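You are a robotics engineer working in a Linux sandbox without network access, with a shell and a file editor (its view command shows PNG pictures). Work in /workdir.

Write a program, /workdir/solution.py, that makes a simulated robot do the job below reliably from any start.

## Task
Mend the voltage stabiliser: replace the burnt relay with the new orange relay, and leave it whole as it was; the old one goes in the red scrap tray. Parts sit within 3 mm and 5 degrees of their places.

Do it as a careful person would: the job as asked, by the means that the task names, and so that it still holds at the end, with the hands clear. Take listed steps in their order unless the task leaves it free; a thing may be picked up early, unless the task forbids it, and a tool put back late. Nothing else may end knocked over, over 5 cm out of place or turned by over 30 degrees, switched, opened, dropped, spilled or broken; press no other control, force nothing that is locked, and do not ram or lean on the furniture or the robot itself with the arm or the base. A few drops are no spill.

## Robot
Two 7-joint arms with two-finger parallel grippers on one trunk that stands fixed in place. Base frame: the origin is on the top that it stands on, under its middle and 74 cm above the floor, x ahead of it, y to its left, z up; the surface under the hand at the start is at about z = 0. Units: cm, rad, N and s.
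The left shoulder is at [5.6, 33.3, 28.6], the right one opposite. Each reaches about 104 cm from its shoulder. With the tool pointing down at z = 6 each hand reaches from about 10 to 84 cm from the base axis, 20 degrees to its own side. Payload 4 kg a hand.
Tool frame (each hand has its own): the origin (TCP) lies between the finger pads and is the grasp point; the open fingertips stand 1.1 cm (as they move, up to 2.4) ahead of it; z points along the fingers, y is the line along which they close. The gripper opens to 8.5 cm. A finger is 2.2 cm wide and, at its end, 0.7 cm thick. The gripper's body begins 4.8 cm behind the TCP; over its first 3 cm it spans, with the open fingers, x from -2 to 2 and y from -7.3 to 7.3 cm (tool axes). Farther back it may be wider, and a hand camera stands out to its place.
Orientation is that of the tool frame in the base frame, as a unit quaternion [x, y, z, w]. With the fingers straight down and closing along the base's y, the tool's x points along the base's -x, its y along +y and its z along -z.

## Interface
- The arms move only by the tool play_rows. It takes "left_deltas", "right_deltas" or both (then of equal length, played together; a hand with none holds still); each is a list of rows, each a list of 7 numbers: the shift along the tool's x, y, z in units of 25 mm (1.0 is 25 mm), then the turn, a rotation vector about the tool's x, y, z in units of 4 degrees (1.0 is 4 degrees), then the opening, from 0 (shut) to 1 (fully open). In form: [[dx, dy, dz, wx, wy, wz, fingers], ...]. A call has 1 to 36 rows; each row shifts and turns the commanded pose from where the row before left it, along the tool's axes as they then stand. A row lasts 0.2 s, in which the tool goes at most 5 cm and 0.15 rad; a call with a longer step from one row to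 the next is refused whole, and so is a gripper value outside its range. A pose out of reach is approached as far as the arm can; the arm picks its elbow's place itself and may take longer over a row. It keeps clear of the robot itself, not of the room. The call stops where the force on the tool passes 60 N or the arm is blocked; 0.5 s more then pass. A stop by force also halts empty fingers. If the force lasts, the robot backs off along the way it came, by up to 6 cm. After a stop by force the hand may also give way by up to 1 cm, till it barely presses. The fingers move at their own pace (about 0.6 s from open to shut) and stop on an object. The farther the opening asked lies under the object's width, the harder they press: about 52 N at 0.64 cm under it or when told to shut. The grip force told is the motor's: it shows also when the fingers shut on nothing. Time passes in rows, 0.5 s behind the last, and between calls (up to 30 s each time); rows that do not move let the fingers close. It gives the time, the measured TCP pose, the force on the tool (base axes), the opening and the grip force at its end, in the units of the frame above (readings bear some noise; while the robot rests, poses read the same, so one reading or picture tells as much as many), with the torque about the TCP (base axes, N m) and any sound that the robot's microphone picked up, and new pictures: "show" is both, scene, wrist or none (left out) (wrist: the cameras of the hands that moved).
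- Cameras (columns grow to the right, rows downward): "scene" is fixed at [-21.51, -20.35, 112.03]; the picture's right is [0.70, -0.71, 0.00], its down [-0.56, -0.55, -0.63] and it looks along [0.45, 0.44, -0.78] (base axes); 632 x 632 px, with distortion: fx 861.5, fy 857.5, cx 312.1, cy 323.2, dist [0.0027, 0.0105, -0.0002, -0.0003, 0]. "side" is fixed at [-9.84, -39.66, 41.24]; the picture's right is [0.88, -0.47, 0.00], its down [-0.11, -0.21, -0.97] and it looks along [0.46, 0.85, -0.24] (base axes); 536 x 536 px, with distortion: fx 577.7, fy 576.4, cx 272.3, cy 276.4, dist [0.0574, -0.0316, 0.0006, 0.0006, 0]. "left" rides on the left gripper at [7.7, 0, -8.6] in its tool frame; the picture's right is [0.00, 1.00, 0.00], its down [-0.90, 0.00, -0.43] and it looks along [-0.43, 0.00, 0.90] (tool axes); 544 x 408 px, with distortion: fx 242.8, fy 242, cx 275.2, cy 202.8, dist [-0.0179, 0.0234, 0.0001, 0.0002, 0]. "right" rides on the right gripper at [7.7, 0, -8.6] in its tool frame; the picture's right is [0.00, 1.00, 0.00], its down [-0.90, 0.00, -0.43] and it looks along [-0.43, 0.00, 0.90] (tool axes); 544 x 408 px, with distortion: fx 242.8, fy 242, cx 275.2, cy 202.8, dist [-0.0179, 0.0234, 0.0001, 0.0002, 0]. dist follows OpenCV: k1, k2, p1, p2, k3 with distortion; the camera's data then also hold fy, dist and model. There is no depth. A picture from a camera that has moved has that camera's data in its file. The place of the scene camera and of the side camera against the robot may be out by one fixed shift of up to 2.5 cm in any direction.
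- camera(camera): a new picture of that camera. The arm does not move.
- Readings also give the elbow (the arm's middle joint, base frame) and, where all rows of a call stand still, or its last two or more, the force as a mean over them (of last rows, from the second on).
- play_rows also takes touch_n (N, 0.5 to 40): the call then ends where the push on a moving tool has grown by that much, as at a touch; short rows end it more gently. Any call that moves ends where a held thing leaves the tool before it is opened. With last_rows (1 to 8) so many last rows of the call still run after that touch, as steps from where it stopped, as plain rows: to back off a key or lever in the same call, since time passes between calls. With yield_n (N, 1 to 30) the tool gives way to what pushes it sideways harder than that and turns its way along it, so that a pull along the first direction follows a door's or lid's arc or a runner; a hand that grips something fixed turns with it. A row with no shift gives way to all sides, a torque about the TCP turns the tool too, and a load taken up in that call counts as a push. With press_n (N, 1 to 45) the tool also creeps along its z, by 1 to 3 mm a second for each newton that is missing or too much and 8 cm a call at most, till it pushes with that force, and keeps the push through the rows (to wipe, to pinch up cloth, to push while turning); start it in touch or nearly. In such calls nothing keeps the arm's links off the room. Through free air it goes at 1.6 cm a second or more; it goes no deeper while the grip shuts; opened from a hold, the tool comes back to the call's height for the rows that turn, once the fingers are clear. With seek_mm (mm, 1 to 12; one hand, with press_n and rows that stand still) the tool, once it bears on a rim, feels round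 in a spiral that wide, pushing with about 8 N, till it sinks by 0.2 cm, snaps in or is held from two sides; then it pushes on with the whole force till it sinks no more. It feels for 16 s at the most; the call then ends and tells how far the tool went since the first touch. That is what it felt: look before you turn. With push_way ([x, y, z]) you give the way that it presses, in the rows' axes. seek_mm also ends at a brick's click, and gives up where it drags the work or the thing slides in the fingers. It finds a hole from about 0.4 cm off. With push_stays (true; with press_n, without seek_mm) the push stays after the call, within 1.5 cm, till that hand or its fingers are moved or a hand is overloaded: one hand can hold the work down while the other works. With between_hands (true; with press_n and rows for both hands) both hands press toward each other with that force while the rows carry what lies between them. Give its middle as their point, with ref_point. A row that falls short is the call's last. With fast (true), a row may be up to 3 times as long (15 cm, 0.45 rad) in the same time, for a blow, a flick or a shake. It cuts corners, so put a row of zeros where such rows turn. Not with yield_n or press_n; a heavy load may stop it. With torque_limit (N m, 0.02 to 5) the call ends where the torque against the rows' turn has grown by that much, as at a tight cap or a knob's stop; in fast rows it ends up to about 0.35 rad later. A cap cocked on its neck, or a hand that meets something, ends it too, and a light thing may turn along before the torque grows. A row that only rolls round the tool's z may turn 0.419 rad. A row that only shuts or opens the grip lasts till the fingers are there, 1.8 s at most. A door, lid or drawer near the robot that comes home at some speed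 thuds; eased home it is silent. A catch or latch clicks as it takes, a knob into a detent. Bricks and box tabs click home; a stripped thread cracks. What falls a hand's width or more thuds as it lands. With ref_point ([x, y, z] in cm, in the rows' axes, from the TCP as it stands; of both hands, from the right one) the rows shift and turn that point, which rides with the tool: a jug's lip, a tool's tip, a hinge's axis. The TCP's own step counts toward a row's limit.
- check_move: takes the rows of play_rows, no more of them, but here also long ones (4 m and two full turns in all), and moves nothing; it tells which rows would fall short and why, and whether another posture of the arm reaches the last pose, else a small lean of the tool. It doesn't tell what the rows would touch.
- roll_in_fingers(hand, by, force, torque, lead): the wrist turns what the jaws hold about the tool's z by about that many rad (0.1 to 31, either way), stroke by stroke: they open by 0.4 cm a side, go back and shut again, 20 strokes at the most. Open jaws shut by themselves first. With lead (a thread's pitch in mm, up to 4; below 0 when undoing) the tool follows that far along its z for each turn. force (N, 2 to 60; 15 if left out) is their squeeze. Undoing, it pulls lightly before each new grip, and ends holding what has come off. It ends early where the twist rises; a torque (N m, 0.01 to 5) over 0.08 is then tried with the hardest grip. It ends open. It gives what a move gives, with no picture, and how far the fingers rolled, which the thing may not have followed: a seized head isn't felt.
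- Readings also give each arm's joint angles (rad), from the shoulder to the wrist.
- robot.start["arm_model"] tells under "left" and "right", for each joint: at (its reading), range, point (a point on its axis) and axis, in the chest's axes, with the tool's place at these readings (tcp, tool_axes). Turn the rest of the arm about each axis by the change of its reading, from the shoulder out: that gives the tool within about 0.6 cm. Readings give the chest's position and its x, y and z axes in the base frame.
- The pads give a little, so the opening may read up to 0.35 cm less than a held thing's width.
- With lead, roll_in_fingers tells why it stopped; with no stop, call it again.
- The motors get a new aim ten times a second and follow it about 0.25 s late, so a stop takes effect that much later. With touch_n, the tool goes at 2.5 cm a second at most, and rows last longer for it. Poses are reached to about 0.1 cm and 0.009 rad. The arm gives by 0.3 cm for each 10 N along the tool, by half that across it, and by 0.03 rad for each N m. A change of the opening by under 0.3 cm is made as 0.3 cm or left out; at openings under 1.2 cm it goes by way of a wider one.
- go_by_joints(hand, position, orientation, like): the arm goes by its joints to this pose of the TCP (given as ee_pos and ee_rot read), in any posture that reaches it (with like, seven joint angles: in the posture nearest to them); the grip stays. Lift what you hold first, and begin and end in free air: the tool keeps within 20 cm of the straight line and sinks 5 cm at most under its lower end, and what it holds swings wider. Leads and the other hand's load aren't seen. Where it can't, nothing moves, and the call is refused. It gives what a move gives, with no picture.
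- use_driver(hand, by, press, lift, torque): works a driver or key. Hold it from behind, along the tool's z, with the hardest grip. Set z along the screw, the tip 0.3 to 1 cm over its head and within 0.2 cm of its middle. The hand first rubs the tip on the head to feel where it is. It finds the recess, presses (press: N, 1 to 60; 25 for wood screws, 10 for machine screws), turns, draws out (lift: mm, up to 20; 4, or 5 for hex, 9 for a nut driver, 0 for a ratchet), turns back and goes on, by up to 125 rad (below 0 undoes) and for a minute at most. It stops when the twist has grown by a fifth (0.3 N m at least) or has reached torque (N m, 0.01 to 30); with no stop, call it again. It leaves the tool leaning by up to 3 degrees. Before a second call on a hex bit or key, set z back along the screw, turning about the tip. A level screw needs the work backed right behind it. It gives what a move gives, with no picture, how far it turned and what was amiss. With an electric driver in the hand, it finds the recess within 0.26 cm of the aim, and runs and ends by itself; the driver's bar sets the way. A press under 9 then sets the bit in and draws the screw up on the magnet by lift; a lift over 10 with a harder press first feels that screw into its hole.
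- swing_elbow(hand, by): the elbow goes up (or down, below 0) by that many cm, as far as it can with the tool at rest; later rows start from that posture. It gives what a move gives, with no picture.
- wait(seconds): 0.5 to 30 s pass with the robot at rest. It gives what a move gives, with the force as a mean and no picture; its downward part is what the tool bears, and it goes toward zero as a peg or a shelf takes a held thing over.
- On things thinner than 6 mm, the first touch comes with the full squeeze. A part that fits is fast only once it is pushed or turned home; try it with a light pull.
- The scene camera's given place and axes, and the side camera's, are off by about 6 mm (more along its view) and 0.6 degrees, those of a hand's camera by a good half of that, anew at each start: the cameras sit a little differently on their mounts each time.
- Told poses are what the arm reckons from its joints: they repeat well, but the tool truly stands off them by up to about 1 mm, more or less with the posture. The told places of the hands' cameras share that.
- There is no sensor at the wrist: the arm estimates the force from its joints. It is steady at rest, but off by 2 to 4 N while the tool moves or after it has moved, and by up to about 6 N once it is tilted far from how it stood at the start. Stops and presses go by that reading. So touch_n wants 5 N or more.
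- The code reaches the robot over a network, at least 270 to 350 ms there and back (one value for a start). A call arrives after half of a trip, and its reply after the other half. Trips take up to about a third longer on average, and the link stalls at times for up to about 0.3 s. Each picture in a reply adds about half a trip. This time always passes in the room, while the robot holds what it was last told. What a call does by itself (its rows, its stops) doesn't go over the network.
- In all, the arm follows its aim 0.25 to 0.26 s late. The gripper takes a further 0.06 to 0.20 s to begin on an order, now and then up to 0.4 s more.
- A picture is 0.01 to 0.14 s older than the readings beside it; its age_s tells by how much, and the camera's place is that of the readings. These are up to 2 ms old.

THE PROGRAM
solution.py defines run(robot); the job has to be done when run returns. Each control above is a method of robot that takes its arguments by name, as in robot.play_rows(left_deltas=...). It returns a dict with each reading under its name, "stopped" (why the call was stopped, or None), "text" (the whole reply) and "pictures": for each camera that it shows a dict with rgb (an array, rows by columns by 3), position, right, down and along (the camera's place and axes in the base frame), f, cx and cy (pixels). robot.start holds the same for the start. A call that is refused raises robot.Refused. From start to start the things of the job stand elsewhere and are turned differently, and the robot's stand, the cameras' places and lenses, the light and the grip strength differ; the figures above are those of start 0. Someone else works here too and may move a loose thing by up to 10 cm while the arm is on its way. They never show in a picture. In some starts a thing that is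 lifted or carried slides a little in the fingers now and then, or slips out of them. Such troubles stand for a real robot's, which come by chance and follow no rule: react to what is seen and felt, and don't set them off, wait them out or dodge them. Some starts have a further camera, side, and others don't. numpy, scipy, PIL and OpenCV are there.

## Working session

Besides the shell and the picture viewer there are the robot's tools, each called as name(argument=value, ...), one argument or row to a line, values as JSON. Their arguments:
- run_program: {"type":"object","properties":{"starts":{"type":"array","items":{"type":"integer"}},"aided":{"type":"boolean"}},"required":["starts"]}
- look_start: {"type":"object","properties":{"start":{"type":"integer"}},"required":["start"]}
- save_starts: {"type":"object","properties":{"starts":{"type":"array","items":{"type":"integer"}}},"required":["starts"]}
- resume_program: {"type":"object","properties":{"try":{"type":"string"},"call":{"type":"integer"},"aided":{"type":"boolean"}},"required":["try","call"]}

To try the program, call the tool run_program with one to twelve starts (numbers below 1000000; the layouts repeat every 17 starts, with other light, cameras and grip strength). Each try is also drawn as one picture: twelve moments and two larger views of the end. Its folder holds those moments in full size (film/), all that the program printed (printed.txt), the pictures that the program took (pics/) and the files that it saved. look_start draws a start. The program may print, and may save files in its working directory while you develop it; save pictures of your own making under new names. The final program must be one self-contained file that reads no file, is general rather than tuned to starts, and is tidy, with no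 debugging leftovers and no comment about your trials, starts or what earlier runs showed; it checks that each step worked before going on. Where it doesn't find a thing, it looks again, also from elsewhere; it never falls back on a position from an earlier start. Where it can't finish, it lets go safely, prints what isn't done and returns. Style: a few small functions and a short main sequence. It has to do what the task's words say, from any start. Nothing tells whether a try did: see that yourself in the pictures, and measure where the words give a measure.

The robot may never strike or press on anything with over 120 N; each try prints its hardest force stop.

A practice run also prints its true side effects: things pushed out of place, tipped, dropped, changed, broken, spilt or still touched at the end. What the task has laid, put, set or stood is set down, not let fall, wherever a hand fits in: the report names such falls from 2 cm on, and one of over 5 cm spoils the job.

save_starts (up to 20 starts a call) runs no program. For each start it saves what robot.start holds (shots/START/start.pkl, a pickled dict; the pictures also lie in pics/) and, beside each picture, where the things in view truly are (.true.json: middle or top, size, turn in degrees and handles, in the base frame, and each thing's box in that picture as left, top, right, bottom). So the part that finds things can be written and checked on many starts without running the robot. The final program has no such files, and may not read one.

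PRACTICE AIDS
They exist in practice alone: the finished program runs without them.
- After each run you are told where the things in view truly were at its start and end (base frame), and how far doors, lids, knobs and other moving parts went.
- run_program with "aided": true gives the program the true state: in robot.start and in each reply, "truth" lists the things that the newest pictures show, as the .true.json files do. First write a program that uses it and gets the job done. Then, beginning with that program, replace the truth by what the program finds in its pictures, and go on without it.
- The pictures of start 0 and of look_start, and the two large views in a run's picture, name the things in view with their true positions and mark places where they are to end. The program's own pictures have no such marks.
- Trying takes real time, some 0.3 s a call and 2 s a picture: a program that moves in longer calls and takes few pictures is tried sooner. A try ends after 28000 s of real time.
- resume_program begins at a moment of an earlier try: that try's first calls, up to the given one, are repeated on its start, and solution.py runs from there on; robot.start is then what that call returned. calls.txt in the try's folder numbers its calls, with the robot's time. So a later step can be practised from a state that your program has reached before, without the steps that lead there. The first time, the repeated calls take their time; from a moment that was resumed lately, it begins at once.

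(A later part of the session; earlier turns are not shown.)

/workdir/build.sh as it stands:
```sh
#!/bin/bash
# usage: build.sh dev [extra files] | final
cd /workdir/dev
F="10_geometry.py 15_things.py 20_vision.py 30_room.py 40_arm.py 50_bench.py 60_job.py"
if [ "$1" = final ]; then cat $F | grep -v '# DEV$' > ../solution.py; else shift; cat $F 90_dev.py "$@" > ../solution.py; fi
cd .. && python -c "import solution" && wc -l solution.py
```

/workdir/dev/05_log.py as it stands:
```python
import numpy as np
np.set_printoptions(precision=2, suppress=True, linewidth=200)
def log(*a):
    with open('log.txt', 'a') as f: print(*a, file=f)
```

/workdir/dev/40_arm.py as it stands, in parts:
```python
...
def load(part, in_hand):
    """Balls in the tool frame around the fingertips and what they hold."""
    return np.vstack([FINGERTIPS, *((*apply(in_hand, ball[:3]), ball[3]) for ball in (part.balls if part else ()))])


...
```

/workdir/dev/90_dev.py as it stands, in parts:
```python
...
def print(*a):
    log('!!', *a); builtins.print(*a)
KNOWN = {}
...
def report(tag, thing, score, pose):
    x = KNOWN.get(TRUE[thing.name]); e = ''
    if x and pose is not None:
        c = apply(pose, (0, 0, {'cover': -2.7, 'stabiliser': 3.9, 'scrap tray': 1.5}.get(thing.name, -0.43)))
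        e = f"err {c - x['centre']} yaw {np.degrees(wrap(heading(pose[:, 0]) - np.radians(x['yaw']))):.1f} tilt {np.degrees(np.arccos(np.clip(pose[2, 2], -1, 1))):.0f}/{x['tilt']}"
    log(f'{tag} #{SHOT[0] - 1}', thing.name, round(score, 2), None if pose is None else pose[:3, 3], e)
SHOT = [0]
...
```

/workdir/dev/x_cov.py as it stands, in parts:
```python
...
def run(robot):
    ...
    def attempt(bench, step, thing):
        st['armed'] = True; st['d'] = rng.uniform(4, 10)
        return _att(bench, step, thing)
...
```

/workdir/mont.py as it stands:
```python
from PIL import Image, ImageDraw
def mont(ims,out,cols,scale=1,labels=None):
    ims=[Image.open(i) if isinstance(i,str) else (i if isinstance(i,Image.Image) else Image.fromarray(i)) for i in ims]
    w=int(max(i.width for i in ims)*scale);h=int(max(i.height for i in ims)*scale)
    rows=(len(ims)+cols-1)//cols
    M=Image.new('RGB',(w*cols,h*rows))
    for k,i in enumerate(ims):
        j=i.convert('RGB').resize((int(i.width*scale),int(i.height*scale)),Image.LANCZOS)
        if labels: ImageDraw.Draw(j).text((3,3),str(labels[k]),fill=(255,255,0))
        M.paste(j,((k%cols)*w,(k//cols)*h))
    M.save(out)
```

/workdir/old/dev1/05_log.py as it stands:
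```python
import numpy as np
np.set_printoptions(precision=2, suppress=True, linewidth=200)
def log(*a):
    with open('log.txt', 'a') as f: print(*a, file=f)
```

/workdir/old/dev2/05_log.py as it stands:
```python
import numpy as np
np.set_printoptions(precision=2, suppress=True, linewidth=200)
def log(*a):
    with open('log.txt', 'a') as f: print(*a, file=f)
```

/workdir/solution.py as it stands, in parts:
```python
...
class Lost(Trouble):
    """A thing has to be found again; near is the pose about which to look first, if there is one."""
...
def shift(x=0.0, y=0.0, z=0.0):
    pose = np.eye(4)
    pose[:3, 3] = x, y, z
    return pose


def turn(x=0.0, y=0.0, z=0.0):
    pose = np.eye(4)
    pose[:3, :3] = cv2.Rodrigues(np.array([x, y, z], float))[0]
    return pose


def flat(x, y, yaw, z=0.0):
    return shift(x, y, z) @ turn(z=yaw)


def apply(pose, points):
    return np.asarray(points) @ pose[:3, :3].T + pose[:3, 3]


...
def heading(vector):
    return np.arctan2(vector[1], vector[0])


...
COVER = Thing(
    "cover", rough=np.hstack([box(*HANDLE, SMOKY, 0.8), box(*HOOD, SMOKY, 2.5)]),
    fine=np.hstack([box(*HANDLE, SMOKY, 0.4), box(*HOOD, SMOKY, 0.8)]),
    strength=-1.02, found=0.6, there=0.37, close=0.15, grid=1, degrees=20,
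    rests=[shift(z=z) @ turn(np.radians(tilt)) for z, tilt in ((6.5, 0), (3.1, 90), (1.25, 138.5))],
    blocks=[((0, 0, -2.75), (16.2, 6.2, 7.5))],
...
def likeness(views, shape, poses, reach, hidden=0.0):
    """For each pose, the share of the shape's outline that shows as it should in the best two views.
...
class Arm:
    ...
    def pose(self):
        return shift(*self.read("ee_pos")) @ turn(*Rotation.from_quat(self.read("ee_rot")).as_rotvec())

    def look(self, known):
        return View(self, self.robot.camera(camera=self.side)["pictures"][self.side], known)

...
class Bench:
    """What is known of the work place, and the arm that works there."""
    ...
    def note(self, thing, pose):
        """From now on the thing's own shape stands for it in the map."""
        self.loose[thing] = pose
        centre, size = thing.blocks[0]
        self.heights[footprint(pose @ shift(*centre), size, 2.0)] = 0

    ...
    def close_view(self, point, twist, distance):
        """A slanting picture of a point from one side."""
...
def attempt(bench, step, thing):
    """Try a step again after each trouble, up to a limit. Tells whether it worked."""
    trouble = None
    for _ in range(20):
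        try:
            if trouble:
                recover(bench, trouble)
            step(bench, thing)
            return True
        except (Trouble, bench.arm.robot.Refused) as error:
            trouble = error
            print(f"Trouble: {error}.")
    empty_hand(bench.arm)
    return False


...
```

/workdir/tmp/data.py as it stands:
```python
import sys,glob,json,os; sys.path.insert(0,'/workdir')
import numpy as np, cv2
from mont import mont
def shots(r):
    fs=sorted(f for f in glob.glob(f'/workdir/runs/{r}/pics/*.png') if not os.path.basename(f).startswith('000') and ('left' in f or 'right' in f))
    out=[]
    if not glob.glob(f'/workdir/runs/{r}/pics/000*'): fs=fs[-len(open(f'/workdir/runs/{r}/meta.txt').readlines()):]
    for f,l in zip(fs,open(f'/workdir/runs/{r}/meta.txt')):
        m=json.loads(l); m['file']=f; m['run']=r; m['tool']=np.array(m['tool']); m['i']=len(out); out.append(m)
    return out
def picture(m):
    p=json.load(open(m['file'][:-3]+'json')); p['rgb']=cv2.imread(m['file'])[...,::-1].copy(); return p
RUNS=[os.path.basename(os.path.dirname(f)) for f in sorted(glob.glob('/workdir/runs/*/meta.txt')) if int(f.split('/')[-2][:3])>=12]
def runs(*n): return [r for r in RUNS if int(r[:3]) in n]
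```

View /workdir/tmp/m.png

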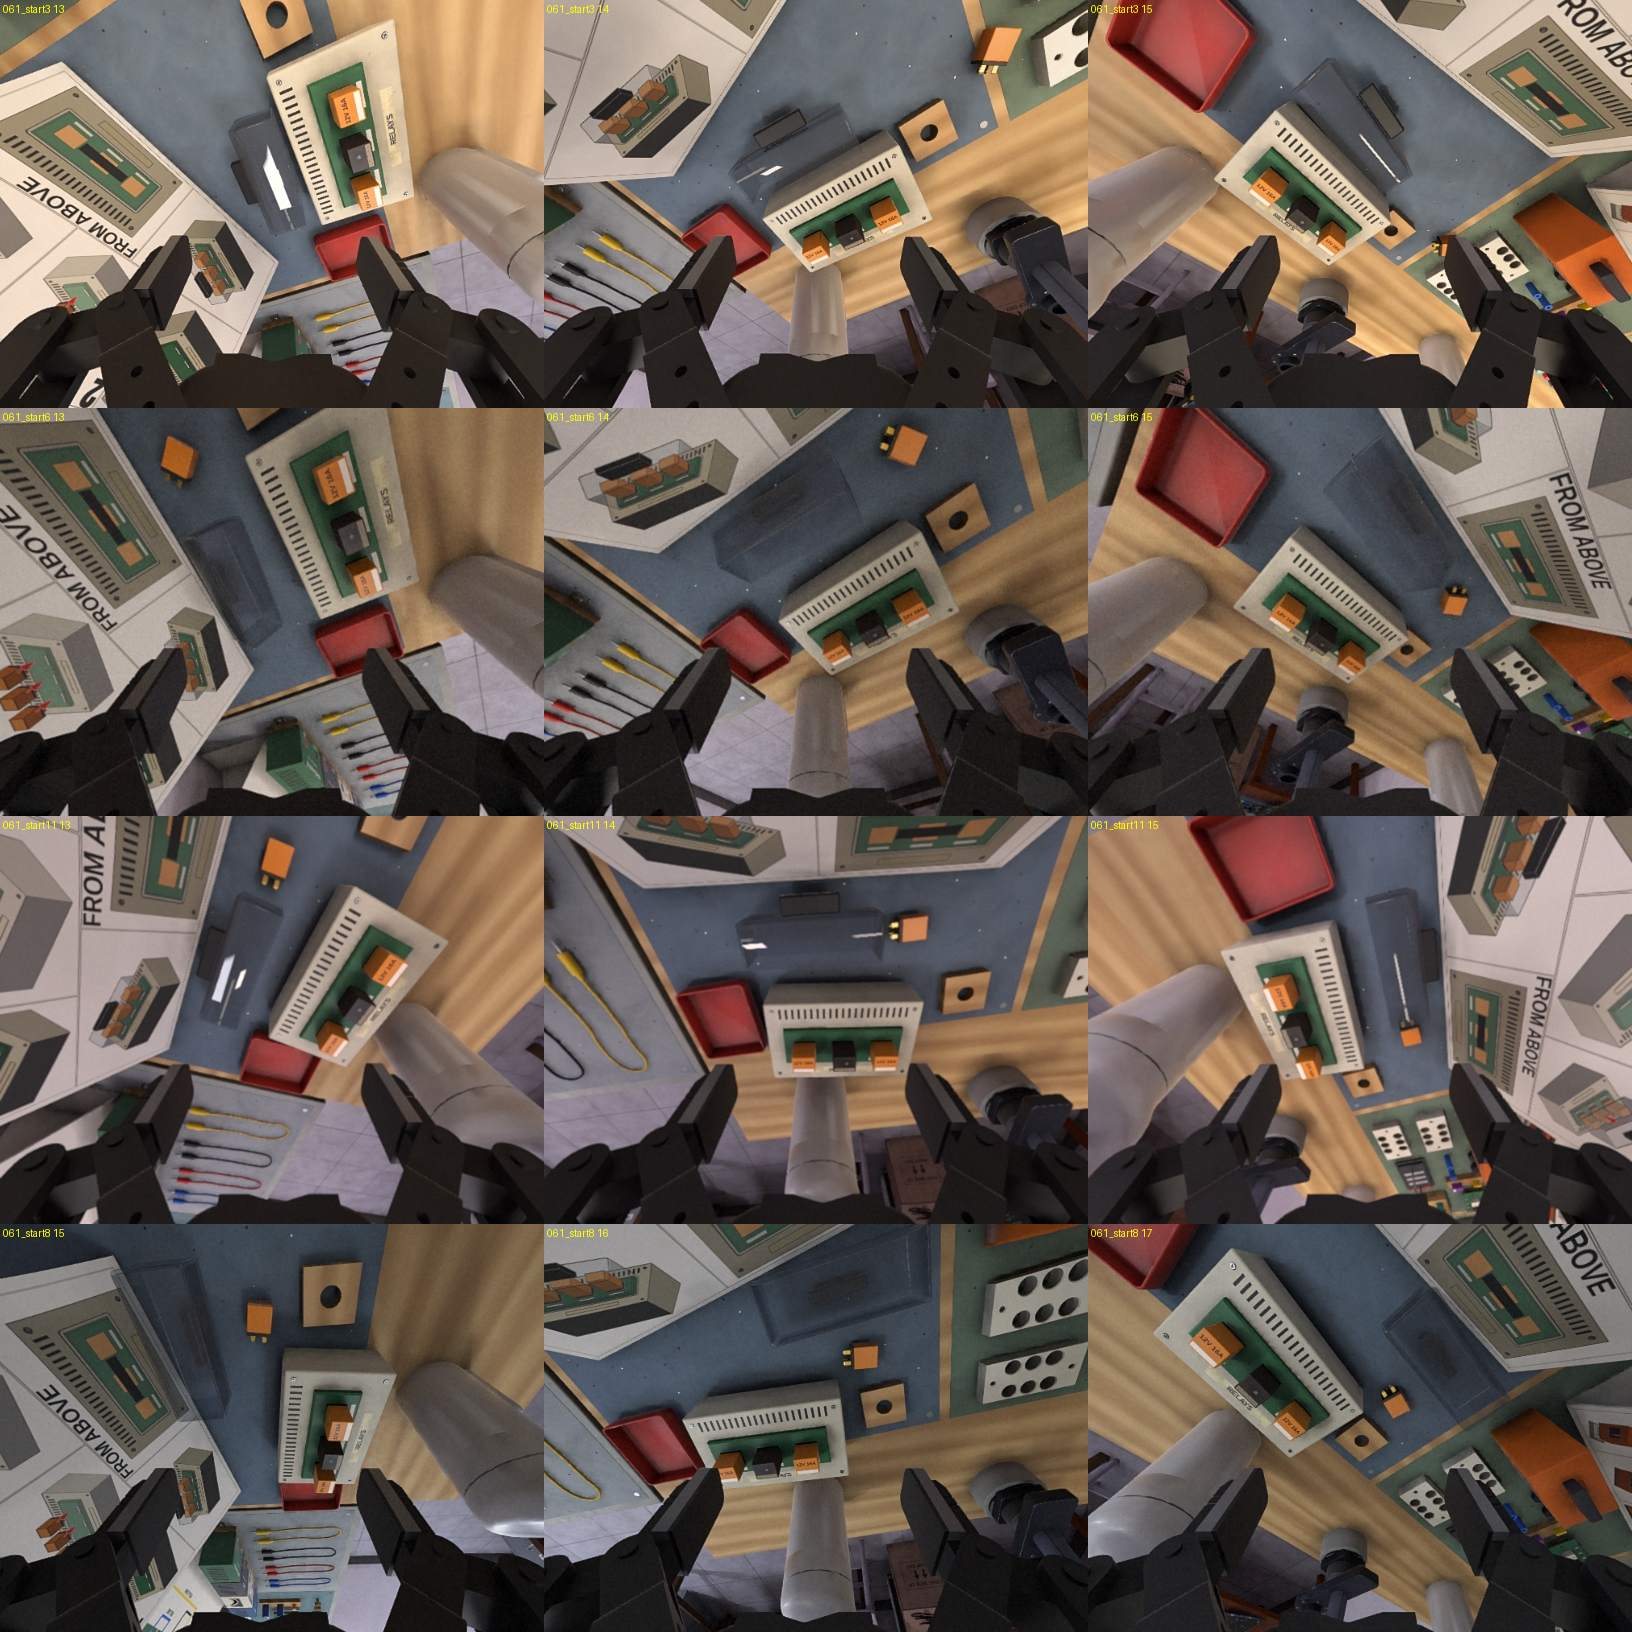

